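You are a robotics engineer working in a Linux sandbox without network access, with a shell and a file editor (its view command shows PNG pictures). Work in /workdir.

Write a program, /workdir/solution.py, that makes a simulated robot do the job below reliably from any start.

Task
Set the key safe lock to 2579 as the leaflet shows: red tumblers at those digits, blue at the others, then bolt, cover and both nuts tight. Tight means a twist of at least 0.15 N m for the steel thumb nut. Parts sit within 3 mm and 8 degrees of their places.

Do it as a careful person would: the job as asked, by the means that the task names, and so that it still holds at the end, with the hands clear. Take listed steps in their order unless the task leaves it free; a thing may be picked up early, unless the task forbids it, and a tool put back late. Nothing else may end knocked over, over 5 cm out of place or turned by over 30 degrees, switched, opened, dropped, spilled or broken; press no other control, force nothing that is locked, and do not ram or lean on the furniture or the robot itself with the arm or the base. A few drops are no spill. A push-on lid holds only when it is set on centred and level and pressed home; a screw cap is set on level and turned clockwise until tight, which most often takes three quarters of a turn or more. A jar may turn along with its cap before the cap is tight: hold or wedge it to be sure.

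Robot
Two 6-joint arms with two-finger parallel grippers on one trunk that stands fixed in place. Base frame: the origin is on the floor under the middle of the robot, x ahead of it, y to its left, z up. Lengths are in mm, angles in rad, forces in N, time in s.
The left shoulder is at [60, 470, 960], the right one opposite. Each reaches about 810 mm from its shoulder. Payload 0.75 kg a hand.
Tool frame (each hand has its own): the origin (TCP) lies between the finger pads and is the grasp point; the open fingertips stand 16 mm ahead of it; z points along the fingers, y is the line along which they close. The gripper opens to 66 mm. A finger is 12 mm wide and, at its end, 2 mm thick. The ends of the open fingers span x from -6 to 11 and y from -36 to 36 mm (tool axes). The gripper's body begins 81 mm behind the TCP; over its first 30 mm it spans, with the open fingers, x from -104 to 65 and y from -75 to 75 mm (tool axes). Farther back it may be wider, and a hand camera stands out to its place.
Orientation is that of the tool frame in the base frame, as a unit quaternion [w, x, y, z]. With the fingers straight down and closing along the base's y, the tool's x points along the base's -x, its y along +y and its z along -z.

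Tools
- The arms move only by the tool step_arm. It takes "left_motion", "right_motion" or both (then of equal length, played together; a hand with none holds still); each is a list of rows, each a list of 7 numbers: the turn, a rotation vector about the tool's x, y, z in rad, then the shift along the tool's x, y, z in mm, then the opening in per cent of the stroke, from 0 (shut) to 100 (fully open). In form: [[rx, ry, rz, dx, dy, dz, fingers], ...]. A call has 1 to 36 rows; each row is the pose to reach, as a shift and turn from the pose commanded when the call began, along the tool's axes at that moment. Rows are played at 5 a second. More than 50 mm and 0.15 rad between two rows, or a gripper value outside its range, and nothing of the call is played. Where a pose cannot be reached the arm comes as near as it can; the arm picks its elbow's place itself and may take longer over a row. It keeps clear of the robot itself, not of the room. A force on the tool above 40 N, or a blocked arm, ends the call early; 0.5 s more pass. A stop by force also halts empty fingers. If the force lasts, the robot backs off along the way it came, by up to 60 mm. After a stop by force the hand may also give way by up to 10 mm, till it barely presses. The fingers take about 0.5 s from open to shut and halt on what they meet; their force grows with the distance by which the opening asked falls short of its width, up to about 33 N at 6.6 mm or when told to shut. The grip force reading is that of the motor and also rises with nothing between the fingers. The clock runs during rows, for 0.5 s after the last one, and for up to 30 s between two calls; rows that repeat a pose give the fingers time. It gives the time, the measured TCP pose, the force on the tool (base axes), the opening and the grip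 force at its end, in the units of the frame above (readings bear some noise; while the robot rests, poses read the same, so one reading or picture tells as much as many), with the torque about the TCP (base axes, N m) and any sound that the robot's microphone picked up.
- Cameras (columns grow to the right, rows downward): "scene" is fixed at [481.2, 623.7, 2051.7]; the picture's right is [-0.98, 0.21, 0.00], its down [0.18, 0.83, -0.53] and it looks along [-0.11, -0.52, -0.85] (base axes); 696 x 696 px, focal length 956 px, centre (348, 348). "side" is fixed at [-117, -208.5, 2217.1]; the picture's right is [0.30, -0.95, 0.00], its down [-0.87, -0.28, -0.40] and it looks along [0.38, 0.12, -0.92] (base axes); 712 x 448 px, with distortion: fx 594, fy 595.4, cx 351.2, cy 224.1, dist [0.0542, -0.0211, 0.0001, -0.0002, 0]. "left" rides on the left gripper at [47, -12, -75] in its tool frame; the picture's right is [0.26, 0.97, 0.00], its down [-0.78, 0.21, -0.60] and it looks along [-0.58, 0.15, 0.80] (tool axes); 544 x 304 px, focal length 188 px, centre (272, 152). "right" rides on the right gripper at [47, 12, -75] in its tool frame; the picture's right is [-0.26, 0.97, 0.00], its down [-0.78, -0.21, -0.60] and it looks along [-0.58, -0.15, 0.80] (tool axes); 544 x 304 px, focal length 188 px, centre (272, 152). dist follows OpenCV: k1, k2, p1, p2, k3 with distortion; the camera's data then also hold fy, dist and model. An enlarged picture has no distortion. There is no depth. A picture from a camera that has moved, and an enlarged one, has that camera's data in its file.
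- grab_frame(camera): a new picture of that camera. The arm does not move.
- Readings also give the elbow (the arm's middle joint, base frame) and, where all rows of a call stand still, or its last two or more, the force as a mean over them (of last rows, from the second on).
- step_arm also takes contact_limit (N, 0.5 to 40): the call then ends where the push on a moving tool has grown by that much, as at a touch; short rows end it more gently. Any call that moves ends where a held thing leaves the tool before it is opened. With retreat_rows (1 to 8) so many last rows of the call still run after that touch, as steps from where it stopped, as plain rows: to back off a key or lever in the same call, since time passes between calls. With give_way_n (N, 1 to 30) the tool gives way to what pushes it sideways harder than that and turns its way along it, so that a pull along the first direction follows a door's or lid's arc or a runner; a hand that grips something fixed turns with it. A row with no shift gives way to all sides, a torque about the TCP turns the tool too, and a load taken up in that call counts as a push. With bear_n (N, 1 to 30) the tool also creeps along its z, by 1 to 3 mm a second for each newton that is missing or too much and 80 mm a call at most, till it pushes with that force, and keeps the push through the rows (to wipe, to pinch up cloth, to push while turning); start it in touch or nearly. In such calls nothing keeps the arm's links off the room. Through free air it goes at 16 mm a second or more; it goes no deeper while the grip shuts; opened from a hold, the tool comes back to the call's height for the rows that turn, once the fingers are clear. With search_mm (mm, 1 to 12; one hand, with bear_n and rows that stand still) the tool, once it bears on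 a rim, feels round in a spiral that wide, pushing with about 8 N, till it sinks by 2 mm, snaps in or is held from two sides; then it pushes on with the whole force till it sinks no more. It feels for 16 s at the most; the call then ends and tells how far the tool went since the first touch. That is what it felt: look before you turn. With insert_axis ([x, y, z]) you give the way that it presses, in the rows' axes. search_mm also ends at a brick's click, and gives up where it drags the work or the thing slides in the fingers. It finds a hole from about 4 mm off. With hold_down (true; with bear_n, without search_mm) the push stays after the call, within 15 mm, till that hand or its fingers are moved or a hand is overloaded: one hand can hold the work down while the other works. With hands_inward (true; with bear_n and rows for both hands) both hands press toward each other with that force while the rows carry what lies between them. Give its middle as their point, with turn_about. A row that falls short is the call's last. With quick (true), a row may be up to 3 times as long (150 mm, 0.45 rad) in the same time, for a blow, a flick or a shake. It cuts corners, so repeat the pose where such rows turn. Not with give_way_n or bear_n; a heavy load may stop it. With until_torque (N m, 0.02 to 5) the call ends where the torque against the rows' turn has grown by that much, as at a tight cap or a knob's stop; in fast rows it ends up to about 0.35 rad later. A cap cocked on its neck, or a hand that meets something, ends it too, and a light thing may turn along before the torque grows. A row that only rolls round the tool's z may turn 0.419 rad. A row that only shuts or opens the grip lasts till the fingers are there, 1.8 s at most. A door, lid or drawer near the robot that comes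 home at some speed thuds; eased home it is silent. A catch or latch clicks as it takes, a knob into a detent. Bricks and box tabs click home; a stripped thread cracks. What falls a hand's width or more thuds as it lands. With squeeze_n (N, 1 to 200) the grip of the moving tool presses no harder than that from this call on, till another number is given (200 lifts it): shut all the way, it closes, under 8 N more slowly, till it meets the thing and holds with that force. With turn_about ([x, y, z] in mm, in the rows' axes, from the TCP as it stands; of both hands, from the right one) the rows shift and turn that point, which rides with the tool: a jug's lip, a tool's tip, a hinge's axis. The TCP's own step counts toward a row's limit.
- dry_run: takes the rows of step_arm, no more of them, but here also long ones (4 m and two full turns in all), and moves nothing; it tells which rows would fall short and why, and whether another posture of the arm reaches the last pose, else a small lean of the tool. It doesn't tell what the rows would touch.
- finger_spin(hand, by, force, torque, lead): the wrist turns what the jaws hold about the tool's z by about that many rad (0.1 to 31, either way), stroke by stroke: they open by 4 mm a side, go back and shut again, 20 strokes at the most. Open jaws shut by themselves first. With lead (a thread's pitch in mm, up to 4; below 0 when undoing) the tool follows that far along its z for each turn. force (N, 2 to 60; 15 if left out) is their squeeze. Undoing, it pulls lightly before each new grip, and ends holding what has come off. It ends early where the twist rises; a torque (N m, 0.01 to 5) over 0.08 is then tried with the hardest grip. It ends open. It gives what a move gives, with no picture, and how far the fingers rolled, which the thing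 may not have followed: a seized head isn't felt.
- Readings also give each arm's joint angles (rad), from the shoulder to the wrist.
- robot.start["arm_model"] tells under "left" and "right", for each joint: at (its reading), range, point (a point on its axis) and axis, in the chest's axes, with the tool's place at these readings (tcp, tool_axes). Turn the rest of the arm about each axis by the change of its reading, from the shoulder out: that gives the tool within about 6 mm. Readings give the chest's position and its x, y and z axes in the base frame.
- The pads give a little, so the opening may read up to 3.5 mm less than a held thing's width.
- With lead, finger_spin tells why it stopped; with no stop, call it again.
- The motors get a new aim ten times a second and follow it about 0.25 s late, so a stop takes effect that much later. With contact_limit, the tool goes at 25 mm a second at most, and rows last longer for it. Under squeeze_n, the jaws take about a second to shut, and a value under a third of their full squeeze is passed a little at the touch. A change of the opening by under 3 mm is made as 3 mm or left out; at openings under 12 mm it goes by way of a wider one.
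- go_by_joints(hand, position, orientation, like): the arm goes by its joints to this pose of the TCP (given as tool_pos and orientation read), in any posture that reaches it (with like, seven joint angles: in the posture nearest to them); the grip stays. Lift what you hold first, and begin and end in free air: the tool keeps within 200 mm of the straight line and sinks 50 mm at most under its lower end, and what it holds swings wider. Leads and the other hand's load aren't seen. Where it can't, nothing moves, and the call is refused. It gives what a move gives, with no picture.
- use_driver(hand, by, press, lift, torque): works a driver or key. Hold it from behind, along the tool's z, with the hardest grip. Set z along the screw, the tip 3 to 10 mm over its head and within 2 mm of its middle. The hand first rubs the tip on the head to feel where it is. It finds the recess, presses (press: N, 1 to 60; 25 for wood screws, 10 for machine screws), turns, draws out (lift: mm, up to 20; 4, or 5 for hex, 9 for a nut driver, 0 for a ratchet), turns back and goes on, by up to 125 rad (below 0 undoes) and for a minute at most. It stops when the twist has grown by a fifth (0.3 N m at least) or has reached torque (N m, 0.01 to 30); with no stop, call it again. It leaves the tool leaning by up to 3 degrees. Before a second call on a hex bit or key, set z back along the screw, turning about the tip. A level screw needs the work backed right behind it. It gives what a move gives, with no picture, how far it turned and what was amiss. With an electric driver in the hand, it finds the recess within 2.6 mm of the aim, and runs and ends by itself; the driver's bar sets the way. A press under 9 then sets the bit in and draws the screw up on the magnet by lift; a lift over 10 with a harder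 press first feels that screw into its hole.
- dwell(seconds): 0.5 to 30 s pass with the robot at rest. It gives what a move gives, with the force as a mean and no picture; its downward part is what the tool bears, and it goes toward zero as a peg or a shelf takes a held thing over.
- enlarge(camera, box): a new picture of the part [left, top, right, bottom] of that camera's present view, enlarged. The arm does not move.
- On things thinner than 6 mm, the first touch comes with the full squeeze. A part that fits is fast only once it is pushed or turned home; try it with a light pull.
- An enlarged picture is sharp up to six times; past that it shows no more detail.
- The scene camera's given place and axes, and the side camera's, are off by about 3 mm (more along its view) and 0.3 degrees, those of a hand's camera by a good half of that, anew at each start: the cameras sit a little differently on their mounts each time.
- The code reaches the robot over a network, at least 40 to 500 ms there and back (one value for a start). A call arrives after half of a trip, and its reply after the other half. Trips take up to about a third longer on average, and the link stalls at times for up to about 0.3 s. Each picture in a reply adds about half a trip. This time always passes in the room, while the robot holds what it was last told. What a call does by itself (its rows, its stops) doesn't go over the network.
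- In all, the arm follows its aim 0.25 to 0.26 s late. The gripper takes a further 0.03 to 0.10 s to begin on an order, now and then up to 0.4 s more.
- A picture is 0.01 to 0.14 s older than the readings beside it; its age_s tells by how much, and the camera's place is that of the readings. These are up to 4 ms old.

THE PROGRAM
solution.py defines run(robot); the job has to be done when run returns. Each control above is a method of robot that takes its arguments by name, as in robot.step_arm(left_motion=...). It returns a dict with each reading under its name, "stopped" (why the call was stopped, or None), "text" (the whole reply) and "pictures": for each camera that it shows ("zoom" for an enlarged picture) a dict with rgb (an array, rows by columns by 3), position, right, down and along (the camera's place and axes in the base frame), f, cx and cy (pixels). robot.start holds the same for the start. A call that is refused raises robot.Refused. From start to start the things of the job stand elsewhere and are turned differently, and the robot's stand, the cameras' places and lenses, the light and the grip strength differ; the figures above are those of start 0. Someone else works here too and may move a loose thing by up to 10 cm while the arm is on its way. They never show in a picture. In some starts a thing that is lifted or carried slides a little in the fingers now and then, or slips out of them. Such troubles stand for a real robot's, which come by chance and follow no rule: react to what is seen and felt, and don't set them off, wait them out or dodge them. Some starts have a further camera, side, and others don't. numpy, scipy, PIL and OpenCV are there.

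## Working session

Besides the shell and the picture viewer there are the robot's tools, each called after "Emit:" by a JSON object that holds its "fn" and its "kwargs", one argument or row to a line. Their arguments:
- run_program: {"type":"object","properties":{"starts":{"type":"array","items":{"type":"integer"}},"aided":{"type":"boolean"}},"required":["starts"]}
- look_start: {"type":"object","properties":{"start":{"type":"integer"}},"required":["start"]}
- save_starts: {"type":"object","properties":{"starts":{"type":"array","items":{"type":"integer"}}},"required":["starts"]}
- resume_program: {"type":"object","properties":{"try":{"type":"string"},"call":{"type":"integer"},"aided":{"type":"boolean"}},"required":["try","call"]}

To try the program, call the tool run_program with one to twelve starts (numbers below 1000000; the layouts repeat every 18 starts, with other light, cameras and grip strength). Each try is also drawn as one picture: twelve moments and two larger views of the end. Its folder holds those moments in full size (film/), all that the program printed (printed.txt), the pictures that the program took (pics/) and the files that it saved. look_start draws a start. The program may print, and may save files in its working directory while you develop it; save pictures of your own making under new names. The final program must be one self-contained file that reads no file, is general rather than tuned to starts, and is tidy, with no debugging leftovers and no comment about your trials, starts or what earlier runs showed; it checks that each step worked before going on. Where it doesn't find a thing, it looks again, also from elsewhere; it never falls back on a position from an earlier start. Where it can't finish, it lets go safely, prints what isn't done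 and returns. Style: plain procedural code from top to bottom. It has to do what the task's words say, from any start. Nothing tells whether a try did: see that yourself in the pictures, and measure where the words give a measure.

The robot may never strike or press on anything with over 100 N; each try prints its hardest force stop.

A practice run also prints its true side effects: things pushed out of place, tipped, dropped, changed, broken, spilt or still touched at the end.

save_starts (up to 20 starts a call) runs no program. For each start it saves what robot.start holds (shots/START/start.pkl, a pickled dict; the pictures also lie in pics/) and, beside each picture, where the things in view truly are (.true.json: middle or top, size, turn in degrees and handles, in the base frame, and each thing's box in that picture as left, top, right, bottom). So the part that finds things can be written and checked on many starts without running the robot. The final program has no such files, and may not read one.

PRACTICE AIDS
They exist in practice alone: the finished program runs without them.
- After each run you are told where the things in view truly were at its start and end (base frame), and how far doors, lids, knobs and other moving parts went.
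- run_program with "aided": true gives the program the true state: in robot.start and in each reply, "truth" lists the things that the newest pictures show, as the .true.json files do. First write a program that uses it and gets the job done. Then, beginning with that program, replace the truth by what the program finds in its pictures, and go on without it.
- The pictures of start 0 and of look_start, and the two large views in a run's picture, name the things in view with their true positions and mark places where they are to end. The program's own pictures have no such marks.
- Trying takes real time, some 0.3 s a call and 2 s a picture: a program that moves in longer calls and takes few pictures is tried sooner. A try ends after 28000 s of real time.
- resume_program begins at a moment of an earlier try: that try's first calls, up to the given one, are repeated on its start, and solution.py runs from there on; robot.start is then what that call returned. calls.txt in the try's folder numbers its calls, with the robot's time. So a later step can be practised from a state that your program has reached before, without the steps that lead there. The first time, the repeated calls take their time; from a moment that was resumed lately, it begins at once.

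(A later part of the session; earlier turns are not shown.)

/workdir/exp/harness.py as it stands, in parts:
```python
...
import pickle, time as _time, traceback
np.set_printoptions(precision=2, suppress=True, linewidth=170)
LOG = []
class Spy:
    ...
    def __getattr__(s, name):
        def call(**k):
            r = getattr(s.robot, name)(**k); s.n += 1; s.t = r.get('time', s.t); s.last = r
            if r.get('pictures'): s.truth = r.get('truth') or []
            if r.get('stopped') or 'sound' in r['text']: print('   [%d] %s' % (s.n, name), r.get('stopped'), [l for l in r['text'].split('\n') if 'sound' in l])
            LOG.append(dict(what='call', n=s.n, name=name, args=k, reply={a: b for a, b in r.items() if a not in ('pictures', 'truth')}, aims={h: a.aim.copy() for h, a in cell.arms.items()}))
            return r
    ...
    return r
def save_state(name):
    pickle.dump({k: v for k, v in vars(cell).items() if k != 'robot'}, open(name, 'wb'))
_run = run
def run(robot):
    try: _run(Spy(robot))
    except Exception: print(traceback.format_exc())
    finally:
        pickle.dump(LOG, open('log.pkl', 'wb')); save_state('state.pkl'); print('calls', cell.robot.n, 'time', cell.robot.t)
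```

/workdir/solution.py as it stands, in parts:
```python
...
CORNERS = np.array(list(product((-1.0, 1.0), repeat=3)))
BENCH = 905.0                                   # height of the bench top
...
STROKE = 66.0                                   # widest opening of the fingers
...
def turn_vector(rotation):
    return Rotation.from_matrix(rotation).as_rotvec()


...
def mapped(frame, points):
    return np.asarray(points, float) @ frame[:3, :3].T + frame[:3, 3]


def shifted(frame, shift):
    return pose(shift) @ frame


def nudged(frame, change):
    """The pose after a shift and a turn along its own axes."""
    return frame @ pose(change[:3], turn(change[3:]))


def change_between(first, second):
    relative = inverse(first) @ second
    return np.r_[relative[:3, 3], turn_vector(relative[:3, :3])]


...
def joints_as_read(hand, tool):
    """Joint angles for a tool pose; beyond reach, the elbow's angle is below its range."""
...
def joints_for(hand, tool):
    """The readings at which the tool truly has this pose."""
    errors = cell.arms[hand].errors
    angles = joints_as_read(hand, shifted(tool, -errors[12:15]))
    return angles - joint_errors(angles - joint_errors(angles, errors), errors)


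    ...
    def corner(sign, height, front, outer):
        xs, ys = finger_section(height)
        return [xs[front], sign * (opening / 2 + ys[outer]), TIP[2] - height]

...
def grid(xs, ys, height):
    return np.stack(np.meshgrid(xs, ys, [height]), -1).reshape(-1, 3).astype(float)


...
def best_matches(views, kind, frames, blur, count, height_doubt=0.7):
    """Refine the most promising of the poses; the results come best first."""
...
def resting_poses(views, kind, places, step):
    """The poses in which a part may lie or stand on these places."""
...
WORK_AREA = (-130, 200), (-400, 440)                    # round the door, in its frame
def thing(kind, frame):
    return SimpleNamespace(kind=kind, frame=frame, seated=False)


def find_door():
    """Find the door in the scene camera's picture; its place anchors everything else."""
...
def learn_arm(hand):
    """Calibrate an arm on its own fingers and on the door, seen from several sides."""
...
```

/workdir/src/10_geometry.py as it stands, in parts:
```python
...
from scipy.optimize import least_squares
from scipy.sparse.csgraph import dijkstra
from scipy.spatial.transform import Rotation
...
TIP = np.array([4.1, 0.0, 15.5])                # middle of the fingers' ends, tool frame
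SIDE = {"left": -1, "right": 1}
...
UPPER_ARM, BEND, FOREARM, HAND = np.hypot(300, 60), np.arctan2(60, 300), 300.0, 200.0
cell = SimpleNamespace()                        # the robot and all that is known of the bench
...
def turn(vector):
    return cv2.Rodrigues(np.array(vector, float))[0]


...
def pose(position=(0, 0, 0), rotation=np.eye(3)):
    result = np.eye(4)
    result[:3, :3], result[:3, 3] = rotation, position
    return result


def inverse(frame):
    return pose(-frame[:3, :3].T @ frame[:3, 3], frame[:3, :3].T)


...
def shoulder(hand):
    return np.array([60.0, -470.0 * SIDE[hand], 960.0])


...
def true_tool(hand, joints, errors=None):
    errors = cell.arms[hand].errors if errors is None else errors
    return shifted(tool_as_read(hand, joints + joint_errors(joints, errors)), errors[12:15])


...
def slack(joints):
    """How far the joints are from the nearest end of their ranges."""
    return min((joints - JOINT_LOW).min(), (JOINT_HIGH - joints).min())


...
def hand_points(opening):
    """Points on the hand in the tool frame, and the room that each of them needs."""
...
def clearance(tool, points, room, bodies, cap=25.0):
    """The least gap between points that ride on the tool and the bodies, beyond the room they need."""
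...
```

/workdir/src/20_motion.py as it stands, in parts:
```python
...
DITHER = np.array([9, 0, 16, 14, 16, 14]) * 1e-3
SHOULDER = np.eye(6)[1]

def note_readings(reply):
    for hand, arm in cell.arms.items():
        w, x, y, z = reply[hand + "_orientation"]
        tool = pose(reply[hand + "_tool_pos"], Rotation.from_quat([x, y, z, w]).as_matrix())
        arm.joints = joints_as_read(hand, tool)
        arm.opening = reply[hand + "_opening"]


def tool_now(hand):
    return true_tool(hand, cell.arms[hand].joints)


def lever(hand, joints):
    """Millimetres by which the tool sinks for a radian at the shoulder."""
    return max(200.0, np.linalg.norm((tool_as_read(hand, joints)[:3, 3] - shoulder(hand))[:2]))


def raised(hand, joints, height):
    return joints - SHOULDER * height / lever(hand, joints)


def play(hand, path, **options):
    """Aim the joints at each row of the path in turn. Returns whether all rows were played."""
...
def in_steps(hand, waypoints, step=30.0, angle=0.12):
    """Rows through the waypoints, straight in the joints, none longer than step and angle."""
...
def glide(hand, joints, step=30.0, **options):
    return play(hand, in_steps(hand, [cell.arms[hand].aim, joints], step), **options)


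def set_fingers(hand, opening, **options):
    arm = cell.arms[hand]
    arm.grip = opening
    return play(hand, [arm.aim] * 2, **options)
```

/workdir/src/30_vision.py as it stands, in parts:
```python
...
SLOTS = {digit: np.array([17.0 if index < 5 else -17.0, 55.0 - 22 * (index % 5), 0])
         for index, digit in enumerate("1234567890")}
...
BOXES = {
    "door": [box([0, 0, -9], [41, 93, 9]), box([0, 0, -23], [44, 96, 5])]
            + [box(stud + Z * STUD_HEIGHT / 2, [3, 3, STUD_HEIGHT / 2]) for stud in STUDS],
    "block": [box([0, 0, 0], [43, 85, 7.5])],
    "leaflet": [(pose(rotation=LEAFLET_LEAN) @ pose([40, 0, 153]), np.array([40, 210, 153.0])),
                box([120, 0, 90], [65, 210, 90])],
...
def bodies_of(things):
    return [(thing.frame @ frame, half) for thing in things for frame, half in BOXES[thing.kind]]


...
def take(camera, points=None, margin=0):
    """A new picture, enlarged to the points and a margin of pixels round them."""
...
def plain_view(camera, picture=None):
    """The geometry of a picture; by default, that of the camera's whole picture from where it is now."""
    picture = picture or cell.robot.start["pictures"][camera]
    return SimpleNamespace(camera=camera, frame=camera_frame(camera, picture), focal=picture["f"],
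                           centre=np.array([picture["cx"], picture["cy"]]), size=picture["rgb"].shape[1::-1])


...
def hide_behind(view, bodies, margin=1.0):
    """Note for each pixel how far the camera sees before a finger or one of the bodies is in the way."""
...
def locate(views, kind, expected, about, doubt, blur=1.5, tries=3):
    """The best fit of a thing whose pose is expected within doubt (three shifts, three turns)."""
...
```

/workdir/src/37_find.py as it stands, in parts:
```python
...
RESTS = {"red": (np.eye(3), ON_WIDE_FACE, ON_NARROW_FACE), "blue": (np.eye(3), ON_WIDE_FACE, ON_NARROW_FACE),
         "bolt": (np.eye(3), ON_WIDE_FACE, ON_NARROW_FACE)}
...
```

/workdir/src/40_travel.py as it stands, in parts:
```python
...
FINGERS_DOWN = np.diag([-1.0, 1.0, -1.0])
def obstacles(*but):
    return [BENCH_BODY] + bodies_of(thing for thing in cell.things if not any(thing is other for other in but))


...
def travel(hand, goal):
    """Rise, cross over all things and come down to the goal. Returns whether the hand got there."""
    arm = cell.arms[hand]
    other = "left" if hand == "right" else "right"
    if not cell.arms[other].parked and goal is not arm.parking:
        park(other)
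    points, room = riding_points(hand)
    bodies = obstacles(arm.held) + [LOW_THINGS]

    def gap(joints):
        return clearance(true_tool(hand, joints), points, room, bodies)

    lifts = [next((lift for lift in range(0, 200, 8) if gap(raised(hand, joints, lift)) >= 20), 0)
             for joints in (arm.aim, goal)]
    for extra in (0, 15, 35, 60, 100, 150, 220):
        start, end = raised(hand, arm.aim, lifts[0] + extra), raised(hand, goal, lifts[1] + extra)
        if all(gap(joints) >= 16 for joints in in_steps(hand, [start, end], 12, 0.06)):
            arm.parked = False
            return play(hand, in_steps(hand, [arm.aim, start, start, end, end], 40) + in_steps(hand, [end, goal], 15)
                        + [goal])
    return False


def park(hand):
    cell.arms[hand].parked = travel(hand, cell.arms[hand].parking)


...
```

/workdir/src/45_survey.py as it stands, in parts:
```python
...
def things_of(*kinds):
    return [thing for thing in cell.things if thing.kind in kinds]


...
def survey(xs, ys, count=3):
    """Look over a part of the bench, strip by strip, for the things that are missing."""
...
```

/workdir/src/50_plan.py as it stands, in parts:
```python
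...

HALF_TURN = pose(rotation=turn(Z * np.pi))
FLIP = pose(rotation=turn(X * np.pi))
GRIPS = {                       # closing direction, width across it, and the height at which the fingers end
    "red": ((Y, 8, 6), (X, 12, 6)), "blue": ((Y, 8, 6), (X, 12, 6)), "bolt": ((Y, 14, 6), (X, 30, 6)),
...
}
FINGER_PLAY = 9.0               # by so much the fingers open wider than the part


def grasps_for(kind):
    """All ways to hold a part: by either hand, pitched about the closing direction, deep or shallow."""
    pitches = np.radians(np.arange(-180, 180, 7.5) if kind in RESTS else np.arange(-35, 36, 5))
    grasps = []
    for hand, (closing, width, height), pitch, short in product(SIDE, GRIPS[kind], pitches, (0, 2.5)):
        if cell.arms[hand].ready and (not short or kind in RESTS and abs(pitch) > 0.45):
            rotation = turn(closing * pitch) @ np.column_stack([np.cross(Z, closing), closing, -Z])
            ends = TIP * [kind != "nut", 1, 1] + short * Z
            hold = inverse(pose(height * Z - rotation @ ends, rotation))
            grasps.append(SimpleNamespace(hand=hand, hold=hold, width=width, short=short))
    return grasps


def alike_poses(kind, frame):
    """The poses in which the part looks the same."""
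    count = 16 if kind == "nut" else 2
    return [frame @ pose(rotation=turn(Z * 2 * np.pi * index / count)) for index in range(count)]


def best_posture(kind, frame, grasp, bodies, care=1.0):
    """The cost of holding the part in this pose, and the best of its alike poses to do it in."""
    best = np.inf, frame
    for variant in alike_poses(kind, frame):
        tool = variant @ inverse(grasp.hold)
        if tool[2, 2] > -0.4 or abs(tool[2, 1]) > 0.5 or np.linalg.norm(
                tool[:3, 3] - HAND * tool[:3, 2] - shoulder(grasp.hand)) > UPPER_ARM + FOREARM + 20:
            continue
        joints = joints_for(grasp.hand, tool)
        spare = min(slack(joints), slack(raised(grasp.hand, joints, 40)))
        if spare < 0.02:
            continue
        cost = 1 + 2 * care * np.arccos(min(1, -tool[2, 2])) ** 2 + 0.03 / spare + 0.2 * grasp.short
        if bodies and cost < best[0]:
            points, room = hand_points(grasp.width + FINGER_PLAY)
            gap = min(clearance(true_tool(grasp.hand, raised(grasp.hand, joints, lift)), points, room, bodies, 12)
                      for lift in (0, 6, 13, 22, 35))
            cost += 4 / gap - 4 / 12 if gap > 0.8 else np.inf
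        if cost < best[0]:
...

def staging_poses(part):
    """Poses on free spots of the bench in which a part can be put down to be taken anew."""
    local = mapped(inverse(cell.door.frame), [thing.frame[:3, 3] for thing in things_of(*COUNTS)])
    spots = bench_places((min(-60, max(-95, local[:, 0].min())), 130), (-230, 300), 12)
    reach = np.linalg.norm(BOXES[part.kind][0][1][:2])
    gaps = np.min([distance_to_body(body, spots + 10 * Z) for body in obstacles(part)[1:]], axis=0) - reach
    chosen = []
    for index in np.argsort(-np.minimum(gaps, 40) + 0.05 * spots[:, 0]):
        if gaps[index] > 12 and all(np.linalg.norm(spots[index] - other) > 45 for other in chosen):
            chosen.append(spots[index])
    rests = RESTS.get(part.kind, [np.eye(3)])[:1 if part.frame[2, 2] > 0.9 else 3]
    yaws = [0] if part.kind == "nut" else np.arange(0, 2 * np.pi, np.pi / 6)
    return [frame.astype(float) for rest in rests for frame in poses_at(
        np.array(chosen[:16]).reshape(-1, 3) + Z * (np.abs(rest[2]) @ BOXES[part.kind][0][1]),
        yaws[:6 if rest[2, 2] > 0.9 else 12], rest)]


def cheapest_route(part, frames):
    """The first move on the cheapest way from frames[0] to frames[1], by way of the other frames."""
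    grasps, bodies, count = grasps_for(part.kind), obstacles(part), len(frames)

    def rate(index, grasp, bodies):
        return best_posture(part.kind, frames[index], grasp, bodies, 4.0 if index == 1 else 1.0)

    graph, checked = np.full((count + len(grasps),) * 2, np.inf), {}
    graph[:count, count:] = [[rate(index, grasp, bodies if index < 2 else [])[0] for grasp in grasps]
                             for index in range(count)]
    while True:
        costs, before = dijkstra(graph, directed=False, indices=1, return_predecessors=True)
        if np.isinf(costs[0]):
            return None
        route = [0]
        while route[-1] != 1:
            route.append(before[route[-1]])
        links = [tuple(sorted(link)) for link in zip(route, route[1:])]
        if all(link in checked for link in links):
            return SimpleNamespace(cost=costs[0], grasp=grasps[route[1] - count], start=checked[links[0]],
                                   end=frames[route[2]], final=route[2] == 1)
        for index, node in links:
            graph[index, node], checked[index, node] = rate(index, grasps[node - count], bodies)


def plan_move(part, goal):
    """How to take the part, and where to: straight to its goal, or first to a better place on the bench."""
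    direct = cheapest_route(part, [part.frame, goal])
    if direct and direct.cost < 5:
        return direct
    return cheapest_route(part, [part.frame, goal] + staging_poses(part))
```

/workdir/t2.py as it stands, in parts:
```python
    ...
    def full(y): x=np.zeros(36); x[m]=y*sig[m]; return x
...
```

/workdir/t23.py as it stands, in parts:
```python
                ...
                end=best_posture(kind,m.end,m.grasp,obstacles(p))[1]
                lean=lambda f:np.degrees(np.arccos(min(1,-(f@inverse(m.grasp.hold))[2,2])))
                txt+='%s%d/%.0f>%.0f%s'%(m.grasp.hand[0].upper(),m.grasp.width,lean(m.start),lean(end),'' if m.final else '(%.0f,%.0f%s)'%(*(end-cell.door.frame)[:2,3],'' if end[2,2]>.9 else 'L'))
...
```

```bash
cd /workdir && python - <<'E'
s=open('src/50_plan.py').read()
a=s.index('GRIPS = {'); b=s.index('def staging_poses')
s=s[:a]+'''FINGER_PLAY = 9.0               # by so much the fingers open wider than the part


def grips_for(part):
    """Rows of a closing direction, the width across it, and the height at which the fingers end."""
    if part.kind in ("cover", "nut"):
        return [(X, 12, 12)] if part.kind == "cover" else [(Y, 22, -4)]
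    sizes = 2 * BOXES[part.kind][0][1]
    grips = [(Y, sizes[1], 6), (X, sizes[0], 6)]
    return grips if part.frame[2, 2] > 0.9 else grips + [(Y, sizes[1], -6), (X, sizes[0], -6), (Z, sizes[2], 0)]


def grasps_for(part):
    """All ways to hold a part: by either hand, pitched about the closing direction, deep or shallow."""
    upright = part.frame[2, 2] > 0.9
    pitches = np.arange(-50, 51, 5) if upright else np.arange(-180, 180, 7.5)
    grasps = []
    for hand, (closing, width, height), pitch, short in product(SIDE, grips_for(part), pitches, (0, 2.5)):
        if cell.arms[hand].ready and not (short and upright):
            ahead = -X if closing is Z else -Z
            rotation = turn(closing * np.radians(pitch)) @ np.column_stack([np.cross(closing, ahead), closing, ahead])
            ends = TIP * [part.kind != "nut", 1, 1] + short * Z
            grasps.append(SimpleNamespace(hand=hand, tool=pose(height * Z - rotation @ ends, rotation), width=width,
                                          short=short))
    return grasps


def alike_poses(kind, frame):
    """The poses in which the part looks the same."""
    return frame @ (SIXTEENTHS if kind == "nut" else SIXTEENTHS[::8])


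def best_posture(kind, frame, grasp, bodies, care=1.0):
    """The cost of holding the part in this pose, and the best of its alike poses to do it in."""
    best, variants = (np.inf, frame), alike_poses(kind, frame)
    for variant, tool in zip(variants, variants @ grasp.tool):
        if tool[2, 2] > -0.4 or abs(tool[2, 1]) > 0.5 or np.linalg.norm(
                tool[:3, 3] - HAND * tool[:3, 2] - shoulder(grasp.hand)) > UPPER_ARM + FOREARM + 20:
            continue
        joints = (joints_for if bodies else joints_as_read)(grasp.hand, tool)
        spare = slack(joints) if bodies else max(0.02, slack(joints) + 0.1) * (slack(joints) > -0.1)
        if spare < 0.02:
            continue
        cost = 1 + 2 * care * np.arccos(min(1, -tool[2, 2])) ** 2 + 0.03 / spare + 0.2 * grasp.short
        if bodies and cost < best[0]:
            points, room = hand_points(grasp.width + FINGER_PLAY)
            gap = min(clearance(true_tool(grasp.hand, raised(grasp.hand, joints, lift)), points, room, bodies, 12)
                      for lift in (0, 6, 13, 22, 35))
            cost += 4 / gap - 4 / 12 if gap > 0.8 else np.inf
        if cost < best[0]:
            best = cost, variant
    return best


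'''+s[b:]
s=s.replace('''HALF_TURN = pose(rotation=turn(Z * np.pi))
''','''SIXTEENTHS = np.array([pose(rotation=turn(Z * np.pi * index / 8)) for index in range(16)])
''')
s=s.replace("grasps_for(part.kind), obstacles","grasps_for(part), obstacles")
s=s.replace("4.0 if index == 1 else 1.0)","care if index == 1 else 1.0)").replace('''count = grasps_for(part), obstacles(part), len(frames)
''','''count = grasps_for(part), obstacles(part), len(frames)
    care = {"nut": 60.0, "cover": 10.0}.get(part.kind, 5.0)
''')
s=s.replace("rests = RESTS.get(part.kind, [np.eye(3)])[:1 if part.frame[2, 2] > 0.9 else 3]","rests = [np.eye(3)] if part.frame[2, 2] > 0.9 else RESTS[part.kind]")
s=s.replace("chosen[:16]","chosen[:12]")
s=s.replace('''    graph[:count, count:] = [[rate(index, grasp, bodies if index < 2 else [])[0] for grasp in grasps]
                             for index in range(count)]
''','''    ways = np.array([grasp.tool[:3, 2] for grasp in grasps])
    for index, frame in enumerate(frames):
        for node in np.flatnonzero(np.minimum(ways @ frame[2, :3], ways @ (frame[2, :3] * [-1, -1, 1])) < -0.4):
            graph[index, count + node] = rate(index, grasps[node], bodies if index < 2 else [])[0]
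''')
s=s.replace("dijkstra(graph, directed=False","dijkstra(links_left, directed=False").replace('''    while True:
        costs''','''    links_left = csr_matrix(graph)
    while True:
        costs''').replace("graph[index, node], checked[index, node] =","links_left[index, node], checked[index, node] =")
s=s.replace("np.full((count + len(grasps),) * 2, np.inf), {}","np.zeros((count + len(grasps),) * 2), {}").replace("    links_left = csr_matrix(graph)","    links_left = csr_matrix(np.where(np.isinf(graph), 0, graph))")
open('src/50_plan.py','w').write(s)
s=open('t23.py').read()
s=s.replace("f@inverse(m.grasp.hold)","f@m.grasp.tool")
open('t23.py','w').write(s)
E
sed -i 's/^from scipy.sparse.csgraph/from scipy.sparse import csr_matrix\nfrom scipy.sparse.csgraph/' src/10_geometry.py
(timeout 500 python t23.py 4 5 8 > v/p1.txt &  timeout 500 python t23.py 6 12 13 > v/p2.txt; wait); cat v/p1.txt v/p2.txt
```

```text
4 80s 2:L12/15>15 5:L12/10>10(-94,34)R12/0>0 7:L12/10>10 9:L28/0>0(-94,142L)!10R8/38>52(-82,-110)!7R12/0>0 1:R12/15>15 3:L12/20>20 4:R12/20>20 6:L8/5>5 8:L12/15>15 0:L8/0>0(-92,70)R12/0>0 bolt:R30/0>0 cover:R12/5>5 nutA:R22/15>15!12 nutB:R22/0>0
5 42s 2:L12/15>15 5:L12/35>35!8 7:L12/10>10 9:L12/20>20 1:L8/20>20(-95,10)!12R12/40>40!9 3:L12/20>20 4:L12/25>25 6:L8/5>5 8:L8/15>15 0:L12/25>25 bolt:R30/5>5 cover:R12/25>25!7 nutA:R22/0>0(-60,-122)!11L22/30>30(96,298)!8L22/5>5 nutB:R22/10>10!7
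8 59s 2:L12/0>0 5:L12/10>10 7:L12/0>0 9:L8/45>45(-94,-98)!7R12/0>0 1:L12/0>0 3:L12/0>0 4:L12/5>5 6:L12/0>0 8:L12/0>0 0:L12/5>5 bolt:R30/0>0 cover:R12/5>5 nutA:R22/0>0(-93,22)L22/0>0 nutB:R22/0>0
6 123s 2:R12/0>0 5:R8/15>15 7:R12/15>15 9:L12/0>0(-95,142)R12/0>0 1:R12/5>5 3:R12/0>0 4:R12/20>20 6:L12/0>0(-95,178)R12/0>0 8:L8/10>10(-84,106)R12/0>0 0:L28/23>23(-84,106L)!13L8/45>45(-84,46)!7R12/0>0 bolt:R30/0>0 cover:R12/0>0 nutA:R22/0>0 nutB:R22/0>0
12 82s 2:R12/0>0 5:R12/5>5 7:L8/5>5(-95,166)R8/0>0 9:L8/0>0(-95,166)R8/0>0 1:R12/0>0 3:R12/0>0 4:R12/0>0 6:R12/15>15 8:L12/8>8(72,250L)!11L12/38>52(-60,118)!8R12/0>0 0:L12/10>10(-60,118)R12/0>0 bolt:R30/0>0 cover:R12/0>0 nutA:R22/0>0 nutB:R22/0>0
13 34s 2:R8/10>10 5:L12/5>5(-95,94)R12/0>0 7:L12/5>5(-95,94)R12/5>5 9:L8/20>20(-95,34)R8/0>0 1:R12/15>15 3:L12/15>15(-95,58)R12/5>5 4:L12/25>25(-95,70)R12/0>0 6:L12/0>0(-95,118)R12/10>10 8:L12/5>5(-87,106)R12/5>5 0:L8/5>5(-87,106)R12/5>5 bolt:R30/0>0 cover:R12/5>5 nutA:R22/15>15!12 nutB:R22/0>0
```

```bash
cd /workdir && cat >> src/20_motion.py <<'E'


def height_of(hand, point):
    """The present height of a point that rides on the tool."""
    return mapped(tool_now(hand), point)[2]


def landing_error(hand, joints, tool, point):
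    """How a point of the tool would miss its goal if the shoulder alone took it there: x, y and three turns."""
    wanted = mapped(tool, point)
    for _ in range(2):
        joints = raised(hand, joints, wanted[2] - mapped(true_tool(hand, joints), point)[2])
    landed = true_tool(hand, joints)
    return np.r_[(mapped(landed, point) - wanted)[:2], turn_vector(landed[:3, :3] @ tool[:3, :3].T)]


def on_target(hand, tool, point, tolerance):
    error = landing_error(hand, cell.arms[hand].joints, tool, point)
    return np.linalg.norm(error[:2]) < tolerance and np.linalg.norm(error[2:]) < 0.012 + 0.02 * tolerance


def settle(hand, tool, point, lift, tolerance):
    """Come to rest lift above a tool pose, such that sinking by the shoulder will hit it.

    Friction stops the joints short of their aims. A fading shake frees them, and what is still
    missing is added to the aims. The last millimetre is left to the wrist, which is finer.
    """
    arm, weights = cell.arms[hand], np.array([10, 10, 100, 100, 100])
    for attempt in range(12):
        error = landing_error(hand, arm.joints, tool, point)
        too_high = height_of(hand, point) - mapped(tool, point)[2] - lift
        if arm.shaken and on_target(hand, tool, point, tolerance) and abs(too_high) < 5:
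            return True
        slopes = np.column_stack([landing_error(hand, arm.joints + 1e-3 * step, tool, point) - error
                                  for step in np.eye(6)[3:]]) * 1e3
        wrist = np.linalg.lstsq(slopes * weights[:, None], -error * weights, rcond=None)[0]
        fine = arm.shaken and abs(too_high) < 5 and np.linalg.norm((error + slopes @ wrist)[2:]) < 0.01
        goal = np.r_[arm.joints[:3], arm.joints[3:] + wrist] if fine else raised(hand, joints_for(hand, tool), lift)
        moving = np.arange(6) >= 3 * fine
        aim = np.where(moving, goal + arm.bias, arm.aim)
        if not play(hand, in_steps(hand, [arm.aim, aim], 10) + [aim + DITHER * moving * size for size in FADING]):
            return False
        arm.bias += 0.6 * moving * np.clip(goal - arm.joints, -0.03, 0.03)
        arm.shaken = True
        trace("settle", attempt, fine, landing_error(hand, arm.joints, tool, point) * [1, 1, 1e3, 1e3, 1e3], round(height_of(hand, point) - mapped(tool, point)[2] - lift, 1), arm.bias * 1e3)
    return False


def lower(hand, point, height, press):
    """Sink by the shoulder alone until a point of the tool is at this height, or the aim lies press
    deeper than the tool has come. Returns how much of the way is left."""
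    arm = cell.arms[hand]
    for _ in range(25):
        left, lag = height_of(hand, point) - height, (arm.aim - arm.joints)[1] * lever(hand, arm.joints)
        trace("lower", round(left, 1), round(lag, 1), mapped(tool_now(hand), point)[:2], cell.robot.last.get(hand + "_wrist_force"))
        if left < 0.8 or lag > press or not glide(hand, raised(hand, arm.aim, -np.clip(0.6 * left, 1.5, 8)), 3):
            break
    return height_of(hand, point) - height
E
sed -i 's/^SHOULDER = np.eye(6)\[1\]/FADING = (1, -1, 0.8, -0.65, 0.5, -0.35, 0.2, -0.1, 0)\nSHOULDER = np.eye(6)[1]/' src/20_motion.py
sed -i 's/            arm.parked = False/            arm.parked = arm.shaken = False/' src/40_travel.py
cat > src/60_handle.py <<'E'


# ---------------------------------------------------------------- taking a part

HOVER = 32.0                    # height of the hand above a grasp while it looks


def nearest_alike(kind, frame, wanted):
    return max(alike_poses(kind, frame), key=lambda variant: (variant[:3, :3] * wanted[:3, :3]).sum())


def underside(kind, frame):
    """The point of the part under its middle, level with its lowest corner."""
    return frame[:3, 3] - Z * (np.abs(frame[2, :3]) @ BOXES[kind][0][1])


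def close_view(hand, kind, frame, margin):
    return take(hand, mapped(frame, CORNERS * (BOXES[kind][0][1] + margin)))


def look_again(hand, part):
    """Find a loose part anew from close by. Returns whether it is still about there."""
    view = close_view(hand, part.kind, part.frame, 12)
    hide_behind(view, obstacles(part))
    step = 3.0 if part.kind == "cover" else 1.5
    places = underside(part.kind, part.frame) + grid(*[np.arange(-9, 9.1, step)] * 2, 0)
    matches = best_matches([view], part.kind, resting_poses([view], part.kind, places, step), 0.6 * step, 6, 1.5)
    trace("look", part.kind, [(round(m.score, 2), round(m.share, 2), change_between(part.frame, nearest_alike(part.kind, m.frame, part.frame))) for m in matches[:2]])
    if matches and matches[0].score > LEAST_SCORE[part.kind] and matches[0].share > 0.5:
        part.frame = nearest_alike(part.kind, matches[0].frame, part.frame)
        return True
    return False


def measure_hold(hand, doubt):
    """Measure how the part sits in the fingers. Returns whether it was made out there."""
    arm = cell.arms[hand]
    tool = tool_now(hand)
    view = close_view(hand, arm.held.kind, tool @ arm.hold, 4 * doubt)
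    hide_behind(view, obstacles(arm.held))
    found = locate([view], arm.held.kind, tool @ arm.hold, tool @ pose(TIP),
                   [doubt, 0.3, doubt, 0.015, 0.05 * doubt, 0.015], 0.6)
    trace("hold", round(found.share, 2), round(found.length), found.change * [1, 1, 1, 1e3, 1e3, 1e3], arm.opening)
    if found.share > 0.55:
        arm.hold = inverse(tool) @ found.frame
    return found.share > 0.55


def grasp_part(part, move):
    """Go down round the part, shut the fingers and lift it. Returns whether it is in the hand."""
    hand, grasp = move.grasp.hand, move.grasp
    arm, tool = cell.arms[hand], nearest_alike(part.kind, part.frame, move.start) @ grasp.tool
    set_fingers(hand, grasp.width + FINGER_PLAY)
    settle(hand, tool, TIP, 20, 0.8)
    if on_target(hand, tool, TIP, 2) and lower(hand, TIP, mapped(tool, TIP)[2], 12) < 3:
        offset = change_between(tool, tool_now(hand)) * [1, 0, 1, 0, 1, 0]
        trace("grasp", change_between(tool, tool_now(hand)) * [1, 1, 1, 1e3, 1e3, 1e3])
        set_fingers(hand, 0)
        trace("shut", change_between(tool, tool_now(hand)) * [1, 1, 1, 1e3, 1e3, 1e3], arm.opening)
        arm.held, arm.hold = part, inverse(nudged(grasp.tool, offset))
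    glide(hand, raised(hand, arm.aim, 45), 6)
    return arm.held and arm.opening > grasp.width - 4.5 and measure_hold(hand, 1.5)


def pick(part, goal):
    """Look at the part and take it. Returns the move that it is taken for, if it is in the hand."""
    for _ in range(4):
        move = plan_move(part, goal)
        if not move:
            return None
        hand = move.grasp.hand
        trace("plan", part.kind, hand, move.grasp.width, round(move.cost, 1), move.final, part.frame[:3, 3], move.end[:3, 3])
        if not (travel(hand, raised(hand, joints_for(hand, move.start @ move.grasp.tool), HOVER))
                and set_fingers(hand, 50) and look_again(hand, part)):
            return None
        change = change_between(move.start, nearest_alike(part.kind, part.frame, move.start))
        if np.linalg.norm(change[:3]) < 5 and np.linalg.norm(change[3:]) < 0.2:
            return move if grasp_part(part, move) else None
    return None


# ---------------------------------------------------------------- setting a part down

def door_as_seen(hand, place):
    """The door's pose as the hand's camera sees it round a place, from where the arm stands now."""
    arm = cell.arms[hand]
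    view = take(hand, place + CORNERS * [45, 45, 0])
    load = [thing(arm.held.kind, tool_now(hand) @ arm.hold)] if arm.held else []
    hide_behind(view, obstacles(arm.held, cell.door) + bodies_of([cell.door])[2:] + bodies_of(load), 1.5)
    found = locate([view], "door", cell.door.frame, pose(place), [1.5, 1.5, 1.5, 0.008, 0.008, 0.008], 1.0)
    trace("door", round(found.share, 2), round(found.length), found.change * [1, 1, 1, 1e3, 1e3, 1e3])
    return found.frame if found.share > 0.6 and found.length > 80 else None


def let_go(hand, width):
    arm = cell.arms[hand]
    arm.held.frame, arm.held = tool_now(hand) @ arm.hold, None
    set_fingers(hand, width + FINGER_PLAY - 2)
    glide(hand, raised(hand, arm.aim, 45), 6)


def set_on_bench(move):
    hand = move.grasp.hand
    arm = cell.arms[hand]
    part = arm.held
    grasp = SimpleNamespace(**{**vars(move.grasp), "tool": inverse(arm.hold)})
    end = best_posture(part.kind, move.end, grasp, obstacles(part))[1]
    travel(hand, raised(hand, joints_for(hand, end @ grasp.tool), 25))
    measure_hold(hand, 1.0)
    tool = end @ inverse(arm.hold)
    foot = mapped(inverse(tool), underside(part.kind, end))
    settle(hand, tool, foot, 15, 1.5)
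    lower(hand, foot, BENCH - 5, 10)
    let_go(hand, grasp.width)
    part.frame = shifted(part.frame, Z * (BENCH - underside(part.kind, part.frame)[2]))


def insert(move, depth):
    hand = move.grasp.hand
    arm = cell.arms[hand]
    part = arm.held
    grasp = SimpleNamespace(**{**vars(move.grasp), "tool": inverse(arm.hold)})
    end = best_posture(part.kind, move.end, grasp, obstacles(part))[1]
    local = inverse(cell.door.frame) @ shifted(end, Z * depth)
    travel(hand, raised(hand, joints_for(hand, end @ grasp.tool), depth + 20))
    for look in range(5):
        measure_hold(hand, 0.7)
        entry = door_as_seen(hand, underside(part.kind, cell.door.frame @ local)) @ local
        tool = entry @ inverse(arm.hold)
        foot = mapped(inverse(tool), underside(part.kind, entry))
        trace("error", landing_error(hand, arm.joints, tool, foot) * [1, 1, 1e3, 1e3, 1e3])
        if arm.shaken and on_target(hand, tool, foot, 0.35):
            break
        settle(hand, tool, foot, 12, 0.25)
    rim = mapped(tool, foot)[2]
    left = lower(hand, foot, rim - depth - 3, 12)
    trace("inserted", round(depth + 3 - left, 1))
    measure_hold(hand, 0.7)
    seen = door_as_seen(hand, underside(part.kind, cell.door.frame @ local))
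    if seen is not None:
        trace("in door", change_between(seen @ local, tool_now(hand) @ arm.hold) * [1, 1, 1, 1e3, 1e3, 1e3])
    let_go(hand, grasp.width)
    part.seated = True
E
cat > exp/j1.py <<'E'


def start_up(robot):
    cell.robot, cell.things = robot, []
    cell.cameras = robot.start["pictures"]
    cell.wood = {camera: (175, 130, 68) for camera in ("scene", *SIDE)}
    cell.arms = {hand: SimpleNamespace(errors=np.zeros(21), sightings=[], finger_ends=None, grip=STROKE, held=None,
                                       parked=False, shaken=False, ready=False, bias=np.zeros(6)) for hand in SIDE}
    note_readings(robot.start)
    for hand, arm in cell.arms.items():
        arm.aim = arm.joints.copy()
        arm.parking = joints_as_read(hand, pose([250, -470 * SIDE[hand], 1100], FINGERS_DOWN))
        arm.parked = True
    find_door()
    for hand in SIDE:
        park(hand)
    learn_arm("right", cell.door)
    learn_arm("left", cell.door)
    if not cell.arms["left"].ready:
        survey(WORK_AREA[0], (100, 330))
        learn_arm("left", things_of("block")[0])
    survey(*WORK_AREA)
    print({kind: len(things_of(kind)) for kind in COUNTS})


def run(robot):
    if not resume(robot):
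        start_up(robot)
    for kind, digits in (("red", "2579"), ("blue", "1")):
        for digit in digits:
            goal = cell.door.frame @ pose(SLOTS[digit])
            for _ in range(3):
                checkpoint(digit)
                part = min((p for p in things_of(kind) if not p.seated), key=lambda p: np.linalg.norm(p.frame[:3, 3] - goal[:3, 3]))
                move = pick(part, goal)
                if not move: return
                if move.final:
                    insert(move, 14)
                    break
                set_on_bench(move)
E
python - <<'E'
s=open('src/30_vision.py').read()
s=s.replace('cell.robot.start["pictures"][camera]','cell.cameras[camera]')
open('src/30_vision.py','w').write(s)
s=open('exp/harness.py').read()
s=s.replace('''def save_state(name):
    pickle.dump({k: v for k, v in vars(cell).items() if k != 'robot'}, open(name, 'wb'))
''','''def save_state(name):
    d = {k: v for k, v in vars(cell).items() if k != 'robot'}
    d['cameras'] = {c: dict(p, rgb=np.zeros((*p['rgb'].shape[:2], 0))) for c, p in d['cameras'].items()}
    pickle.dump(d, open(name, 'wb'))
TRACE = open('trace.txt', 'w')
def trace(*a): print('[%d %.0fs]' % (cell.robot.n, cell.robot.t), *[round(float(x), 2) if isinstance(x, (float, np.floating)) else x for x in a], file=TRACE, flush=True)
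def checkpoint(name):
    save_state('state_%d.pkl' % cell.robot.n); trace('CHECKPOINT', name)
STATE = None
def resume(robot):
    if STATE is None: return False
    import base64
    for k, v in pickle.loads(base64.b64decode(STATE[1])).items(): setattr(cell, k, v)
    cell.robot = robot; robot.n = STATE[0]; robot.last = robot.start
    return True
''')
s=s.replace("print('   [%d] %s' % (s.n, name), r.get('stopped')","trace('!!', name, r.get('stopped')")
s=s.replace("np.set_printoptions(precision=2, suppress=True, linewidth=170)","np.set_printoptions(precision=2, suppress=True, linewidth=170, legacy='1.25')")
open('exp/harness.py','w').write(s)
E
cat > mk.sh <<'E'
#!/bin/bash
# mk.sh files... ; STATE=runs/x/state_N.pkl embeds a checkpoint
cat src/*.py "$@" > solution.py
if [ -n "$STATE" ]; then python - >> solution.py <<P
import base64,re
f="$STATE"; print("STATE = (%s, %r)"%(re.search(r'state_(\d+)',f).group(1),base64.b64encode(open(f,'rb').read())))
P
fi
python -c "import ast;ast.parse(open('solution.py').read())"; wc -l solution.py
E
./mk.sh exp/j1.py exp/harness.py
```

```text
1298 solution.py
```

Emit:
{"fn": "run_program", "kwargs": {
  "starts": [11],
  "aided": true
}}

```text
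start 11: the program ran to its end; ended at 623 s after 329 calls; force stops 0; side effects: none; picture: runs/012_start11/film.png
truly, at the start (base frame, mm): blue tumbler middle [358.0, -75.0, 919.0], turned -107.0 degrees; red tumbler middle [387.0, 98.0, 925.0], turned -90.0 degrees; blue tumbler middle [292.0, -251.0, 919.0], turned 118.0 degrees; blue tumbler middle [286.0, 63.0, 919.0], turned -154.0 degrees; red tumbler middle [285.0, -32.0, 919.0], turned 84.0 degrees; blue tumbler middle [387.0, 64.0, 925.0], turned -90.0 degrees; red tumbler middle [297.0, -57.0, 919.0], turned -91.0 degrees; blue tumbler middle [295.0, -163.0, 919.0], turned -155.0 degrees; red tumbler middle [287.0, 14.0, 919.0], turned -151.0 degrees; blue tumbler middle [387.0, 30.0, 925.0], turned -90.0 degrees; brass latch bolt middle [350.0, -364.0, 919.0], turned -80.0 degrees; black lock cover middle [407.0, -450.0, 920.0], turned 177.0 degrees; steel thumb nut middle [279.0, -325.0, 912.0], turned -145.0 degrees; steel thumb nut middle [285.0, -378.0, 912.0], turned -126.0 degrees; tumbler block middle [363.0, 30.0, 912.0], turned -90.0 degrees; key safe door middle [373.0, -196.0, 934.0], turned -90.0 degrees
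truly, at the end (base frame, mm): blue tumbler middle [390.0, -141.0, 933.0], turned 90.0 degrees; red tumbler middle [356.0, -207.0, 933.0], turned 90.0 degrees; blue tumbler middle [292.0, -251.0, 919.0], turned 118.0 degrees; blue tumbler middle [286.0, 63.0, 919.0], turned -154.0 degrees; red tumbler middle [390.0, -229.0, 933.0], turned 90.0 degrees; blue tumbler middle [387.0, 62.0, 925.0], turned -90.0 degrees; red tumbler middle [390.0, -163.0, 933.0], turned -91.0 degrees; blue tumbler middle [295.0, -163.0, 919.0], turned -155.0 degrees; red tumbler middle [356.0, -163.0, 933.0], turned 90.0 degrees; blue tumbler middle [387.0, 28.0, 925.0], turned -90.0 degrees; brass latch bolt middle [350.0, -364.0, 919.0], turned -80.0 degrees; black lock cover middle [407.0, -450.0, 920.0], turned 177.0 degrees; steel thumb nut middle [279.0, -325.0, 912.0], turned -145.0 degrees; steel thumb nut middle [285.0, -378.0, 912.0], turned -126.0 degrees; key safe door middle [373.0, -196.0, 934.0], turned -90.0 degrees; key safe leaflet middle [552.0, -156.0, 1038.0], turned -88.0 degrees
{'block': 1, 'tray': 1, 'cover': 1, 'red': 4, 'blue': 6, 'bolt': 1, 'nut': 2}
calls 329 time 623.0
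```

```bash
cd /workdir; d=$(ls -d runs/* | tail -1); echo $d; head -c 9000 $d/trace.txt
```

```text
runs/012_start11
[79 190s] CHECKPOINT 2
[79 190s] plan red right 12.0 2.4 True [290.4  -66.78 919.54] [ 382.72 -173.66  933.  ]
[85 220s] look red [(0.44, 0.93, array([ 0.35, -0.09, -2.7 ,  0.  ,  0.  ,  0.04])), (0.44, 0.93, array([ 0.35, -0.11, -2.67,  0.  ,  0.  ,  0.04]))]
[87 224s] settle 0 False [-0.01 -0.68 -6.81 -2.74  0.32] 0.8 [-1.14  0.42  1.31  3.52 -3.19 -1.65]
[87 224s] lower 20.8 0.3 [291.3  -66.61] [-7.9, -15.2, -3.7]
[88 225s] lower 16.4 3.9 [292.   -65.84] [-3.4, -3.7, 1.1]
[89 227s] lower 7.9 3.1 [291.57 -66.29] [-4.4, -5.9, 0.4]
[90 228s] lower 4.1 3.8 [291.6  -66.48] [-1.9, -4.5, 2.2]
[91 228s] lower 0.9 3.4 [291.23 -67.18] [-5.1, -8.8, -0.7]
[92 229s] lower -1.2 2.3 [291.21 -67.04] [-3.9, -6.5, 1.4]
[92 229s] grasp [ 0.01 -0.41  1.22  3.14  6.99 -0.43]
[93 230s] shut [ 0.01 -0.51  1.32  3.14  6.98 -0.42] 10.9
[95 233s] hold 1.0 49 [-0.55 -0.04  0.1   3.3   5.23 -1.6 ] 10.9
[97 236s] hold 1.0 52 [ 0.03 -0.04 -0.07 -0.23  0.44 -1.61] 10.9
[98 236s] door 0.86 339 [ 0.37 -0.2  -0.26 10.24 -5.07  2.08]
[98 236s] error [ -0.09   2.3    9.95 -13.73   3.1 ]
[99 240s] settle 0 False [-1.26  0.69  4.04  2.16  2.83] 1.5 [-1.57  4.06 -1.01  0.81 -1.7   0.11]
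[100 242s] settle 1 True [-0.21 -0.07 -1.4  -1.12  1.54] 0.4 [-1.57  4.06 -1.01  1.05 -4.25  0.72]
[101 242s] hold 0.93 48 [ 0.11  0.04 -0.17 -3.04  0.85 -1.37] 10.9
[102 242s] door 0.79 292 [ 0.12 -0.5  -0.14 11.56 -5.23 -0.  ]
[102 242s] error [-0.07  0.11 -3.62  2.13  5.02]
[102 242s] lower 29.4 0.9 [ 383.11 -173.83] None
[103 244s] lower 23.8 3.1 [ 383.65 -173.73] [-9.4, -8.5, -2.0]
[104 245s] lower 17.4 4.8 [ 383.84 -173.18] [-2.5, -2.4, 3.5]
[105 246s] lower 13.4 6.7 [ 383.9  -173.41] [-13.4, -12.1, 1.8]
[106 248s] lower 13.1 12.9 [ 383.72 -172.99] [-15.1, -13.4, 9.7]
[106 248s] inserted 3.9
[107 248s] hold 0.75 25 [ 0.15  0.1  -0.22 -5.04 34.72  6.59] 10.9
[108 248s] door 0.82 263 [ 0.51 -0.64 -0.04  6.99 -9.25 -0.83]
[108 248s] in door [ -0.64  -1.18  -3.84  37.86 -22.15  -1.09]
[110 252s] CHECKPOINT 5
[110 252s] plan red right 12.0 2.5 True [278.12 -41.92 919.5 ] [ 382.31 -239.66  933.  ]
[113 256s] look red [(0.49, 0.92, array([ 0.32, -0.19, -1.71,  0.  , -0.  , -0.01])), (0.47, 0.9, array([ 0.32,  0.06, -2.12,  0.  ,  0.  , -0.03]))]
[115 261s] settle 0 False [ 1.1   0.64  0.61 -5.23  0.88] -2.1 [-1.88  0.68  0.71  3.7  -3.2   0.51]
[116 264s] settle 1 True [ 0.91 -0.42 -4.54 -2.33 -3.24] -2.3 [-1.88  0.68  0.71  5.49 -4.09 -1.26]
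[117 266s] settle 2 True [-0.54  0.07 -1.12  3.17  3.71] -2.4 [-1.88  0.68  0.71  4.43 -3.13  0.98]
[117 266s] lower 17.6 -0.9 [278.31 -41.24] [0.3, 1.0, 2.1]
[118 268s] lower 14.1 2.8 [278.83 -40.73] [-2.3, -6.4, 1.2]
[119 269s] lower 7.1 3.8 [278.83 -41.01] [0.9, 1.9, 6.5]
[120 270s] lower 0.6 1.8 [278.64 -41.46] [-4.6, -10.0, -1.4]
[120 270s] grasp [-0.69 -0.13 -0.62  1.57 -1.34  2.83]
[121 271s] shut [-0.6  -0.24 -0.62  1.57 -1.35  2.84] 10.9
[123 273s] hold 1.0 59 [-0.28  0.04  0.61  3.78  0.54  2.3 ] 10.9
[125 277s] hold 0.9 56 [ 0.34  0.02  0.28  4.41 -3.4   0.59] 10.9
[126 277s] door 0.89 288 [ 0.46 -0.24 -0.59  6.08 -3.26  2.52]
[126 277s] error [  1.18   1.6   17.12 -23.93  -0.91]
[127 280s] settle 0 False [-0.53  1.19  9.51  2.67 -2.14] 1.3 [-0.54  3.74 -0.77 -1.25 -0.67  2.38]
[128 283s] settle 1 True [-0.39  0.12  3.33  2.86  0.87] 0.6 [-0.54  3.74 -0.77 -1.54 -2.54  2.65]
[129 286s] settle 2 True [-0.41 -0.37  0.52  5.72  1.03] 0.6 [-0.54  3.74 -0.77 -2.05 -6.02  3.74]
[130 288s] settle 3 True [ 0.15  0.35  2.13  1.06 -1.94] 0.4 [-0.54  3.74 -0.77 -1.03 -4.44  1.55]
[131 291s] settle 4 True [ 0.22  0.83  6.65  2.11 -4.89] 0.3 [-0.54  3.74 -0.77 -4.15 -2.44  0.35]
[132 294s] settle 5 True [-0.83 -0.37  0.68  5.4  -1.85] 0.4 [-0.54  3.74 -0.77 -3.75 -4.3  -1.32]
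[133 296s] settle 6 True [ 1.13  0.96  5.89 -2.94  3.52] -0.1 [-0.54  3.74 -0.77 -3.8  -0.76  0.72]
[134 299s] settle 7 True [-0.02  0.18  3.08  2.68  0.86] -0.2 [-0.54  3.74 -0.77 -4.73 -0.82  1.75]
[135 299s] hold 0.88 54 [ 0.03  0.02 -0.02 -3.69  1.21 -1.06] 10.9
[136 299s] door 0.88 258 [ 0.28 -0.77 -0.47 13.14 -4.36 -0.09]
[136 299s] error [ 0.07  0.65 -5.05  7.26  4.57]
[137 302s] settle 0 False [ 1.9  -0.48 -0.59 -1.27 -1.56] -2.4 [ 1.24 -1.76  2.22 -3.99 -1.29  2.41]
[138 305s] settle 1 True [-0.76  0.44  0.63  9.03  2.84] -2.2 [ 1.24 -1.76  2.22 -4.41 -2.82  3.28]
[139 308s] settle 2 True [-0.07  0.2  -1.51  2.24 -2.97] -2.9 [ 1.24 -1.76  2.22 -2.98 -0.71  0.12]
[140 308s] hold 0.87 54 [ 0.02 -0.03 -0.17 -3.52  2.67  3.36] 10.9
[141 308s] door 0.88 254 [ 0.19  0.05 -0.74  5.46 -0.03  1.73]
[141 308s] error [-0.06 -0.71  2.87  2.33 -8.12]
[142 311s] settle 0 True [-0.1  -0.61  3.06  2.12  1.81] -2.4 [ 1.24 -1.76  2.22 -1.55 -1.63  0.7 ]
[143 314s] settle 1 True [-0.2  -0.09  5.72  5.22 -0.99] -2.3 [ 1.24 -1.76  2.22 -2.9  -3.67  1.1 ]
[144 314s] hold 0.9 56 [ 0.01 -0.02 -0.03 -1.04  0.01  1.12] 10.9
[145 314s] door 0.88 255 [ 0.03 -0.68 -0.34 13.19 -5.31 -1.31]
[145 314s] error [-0.03  0.65 -1.48 10.81  1.  ]
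[146 317s] settle 0 False [ 0.46  0.81  6.06 -1.58  3.06] -6.0 [ 2.05 -9.83  1.41 -5.39 -0.58  4.37]
[147 319s] settle 1 False [-0.85  0.37 -3.36 -0.36  0.46] -5.5 [ -0.14 -17.66   1.23  -3.56  -1.52   2.02]
[148 322s] settle 2 False [ 0.65  0.26  3.22 -0.41  0.43] -4.0 [  0.94 -23.69   1.63  -5.05  -0.33   3.72]
[149 325s] settle 3 True [-0.13 -0.26  1.2   2.48 -0.87] -2.6 [  0.94 -23.69   1.63  -4.62  -0.65   3.06]
[150 327s] settle 4 True [-0.1  -0.53 -0.93  1.99  0.65] -2.1 [  0.94 -23.69   1.63  -3.03  -1.86   2.72]
[151 330s] settle 5 True [-0.01  0.74  1.23  0.03 -2.23] -1.7 [  0.94 -23.69   1.63  -2.39  -1.25   0.01]
[152 333s] settle 6 True [-0.03  0.12 -2.16 -2.08  0.62] -1.3 [  0.94 -23.69   1.63  -1.51  -0.07  -0.47]
[153 333s] hold 0.86 53 [-0.01 -0.    0.01  0.25 -0.12  0.77] 10.9
[154 333s] door 0.87 250 [ 0.24 -0.77 -0.5  15.09 -6.08 -1.48]
[154 333s] error [-0.24  0.2  -4.15 -1.26  0.02]
[154 333s] lower 27.8 -8.5 [ 382.69 -240.1 ] None
[155 335s] lower 28.1 -0.6 [ 382.56 -239.73] [-4.8, -2.4, -1.2]
[156 336s] lower 23.6 3.2 [ 382.46 -239.94] [-4.2, -2.5, 2.4]
[157 337s] lower 16.9 4.5 [ 382.57 -239.97] [-0.6, -1.4, 4.3]
[158 338s] lower 8.1 3.4 [ 381.91 -240.33] [-4.0, -2.4, 1.0]
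[159 339s] lower 3.7 3.8 [ 381.81 -240.54] [-10.3, -6.2, -1.6]
[160 340s] lower 2.3 4.1 [ 381.91 -240.55] [-4.5, -3.3, 3.2]
[161 341s] lower 2.3 5.5 [ 382.01 -240.55] [-2.4, -1.8, 9.4]
[162 342s] lower 2.3 6.4 [ 382.05 -240.6 ] [-11.4, -8.3, 3.7]
[163 343s] lower 2.3 7.7 [ 382.15 -240.5 ] [-7.4, -5.5, 9.1]
[164 343s] lower 2.2 9.1 [ 382.26 -240.5 ] [1.0, 0.5, 14.9]
[165 344s] lower 2.2 10.5 [ 382.41 -240.47] [-7.1, -6.4, 11.4]
[166 345s] lower 2.2 12.0 [ 382.41 -240.47] [-6.4, -4.4, 14.7]
[166 345s] inserted 14.8
[167 345s] hold 0.94 18 [ 0.05  0.03  0.04  0.02 -5.92 -0.92] 10.9
[168 345s] door 0.87 221 [ 0.32 -0.7  -0.53  8.83 -3.8   1.11]
[168 345s] in door [ -0.15  -0.23 -14.81  13.82 -25.7    2.54]
[170 349s] CHECKPOINT 7
[170 349s] plan red right 12.0 2.4 True [280.64   4.75 919.37] [ 348.72 -173.45  933.  ]
[174 357s] look red [(0.39, 0.92, array([-0.36, -0.51, -1.68,  0.  ,  0.  ,  0.04])), (0.35, 0.74, array([-0.4 , -0.45,  0.08,  0.  , -0.  ,  0.04]))]
[176 361s] settle 0 False [ 1.29  0.91 -7.36 -6.22 -1.76] 13.3 [ -0.3  -15.69  13.34   3.72  -7.63  -2.96]
[177 364s] settle 1 False [-0.01  0.16 -1.25 -4.63  5.35] 4.8 [ -1.5  -10.36  13.02   6.54  -6.97  -1.09]
[177 364s] lower 24.8 -3.6 [281.69   5.78] [1.9, 3.4, 3.7]
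[178 365s] lower 19.8 0.6 [281.     5.73] [-3.6, -5.6, 1.7]
[179 366s] lower 11.1 -0.3 [280.91   5.63] [-4.4, -8.9, 0.2]
[180 367s] lower 5.7 0.9 [280.86   5.4 ] [-0.1, -0.9, 4.1]
[181 368s] lower 0.8 0.1 [280.7    4.68] [-1.6, -3.5, 2.0]
[182 369s] lower 0.5 1.0 [280.8    4.88] [2.4, 5.4, 6.9]
[182 369s] grasp [-0.35 -0.39 -0.53  0.07  3.7  -3.43]
[183 370s] shut [-0.29 -0.48 -0.33  0.06  3.7  -3.42] 10.9
[185 373s] hold 0.96 52 [-0.26 -0.01 -0.64 -5.8   0.17  4.6 ] 10.9
[188 379s] hold 0.96 52 [-0.04  0.03  0.03  3.15 -0.4   2.49] 10.9
[189 379s] door 0.93 365 [ 0.28 -0.71  0.11  4.1  -4.89 -1.84]
[189 379s] error [  0.26   2.82  17.89 -20.69  -0.64]
[190 383s] settle 0 False [-1.7  -0.95  5.6  -1.67 -0.96] 2.2 [-1.42 -0.93  4.13  4.92 -1.08 -1.27]
[191 386s] settle 1 False [-1.23  0.3   0.02  4.   -0.61] 1.3 [-2.    1.08  4.19  3.14 -2.75 -1.82]
[192 388s] settle 2 True [-0.41 -0.3   0.81  0.39  0.74] 0.9 [-2.    1.08  4.19  1.55 -1.96 -0.34]
[193 391s] settle 3 True [-0.56 -0.25 -0.47  1.67  0.8 ] 0.8 [-2.    1.08  4.19  1.29 -4.62 -0.  ]
[194 394s] settle 4 True [-0.18  0.9   4.13 -0.06 -0.79] 0.6 [-2.    1.08  4.19 -0.51 -3.43 -0.2 ]
[195 396s] settle 5 True [ 0.69 -0.62 -1.3  -3.11 -0.71] 0.5 [-2.    1.08  4.19  1.18 -3.06 -0.6 ]
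[196 399s] settle 6 True [0.08 0.17 3.64 0.47 0.64] 0.2 [-2.    1.08  4.19 -0.09 -2.27  0.63]
[197 399s] hold 0.89 48 [ 0.06  0.03 -0.09 -1.23  1.84  0.95] 10.9
[198 399s] door 0.92 310 [ 0.11 -0.63 -0.19  7.7  -3.24  1.12]
[198 399s] error [ 0.18 -0.03 -2.46  0.7  -3.29]
[198 399s] lower 29.5 0.4 [ 349.38 -173.7
```

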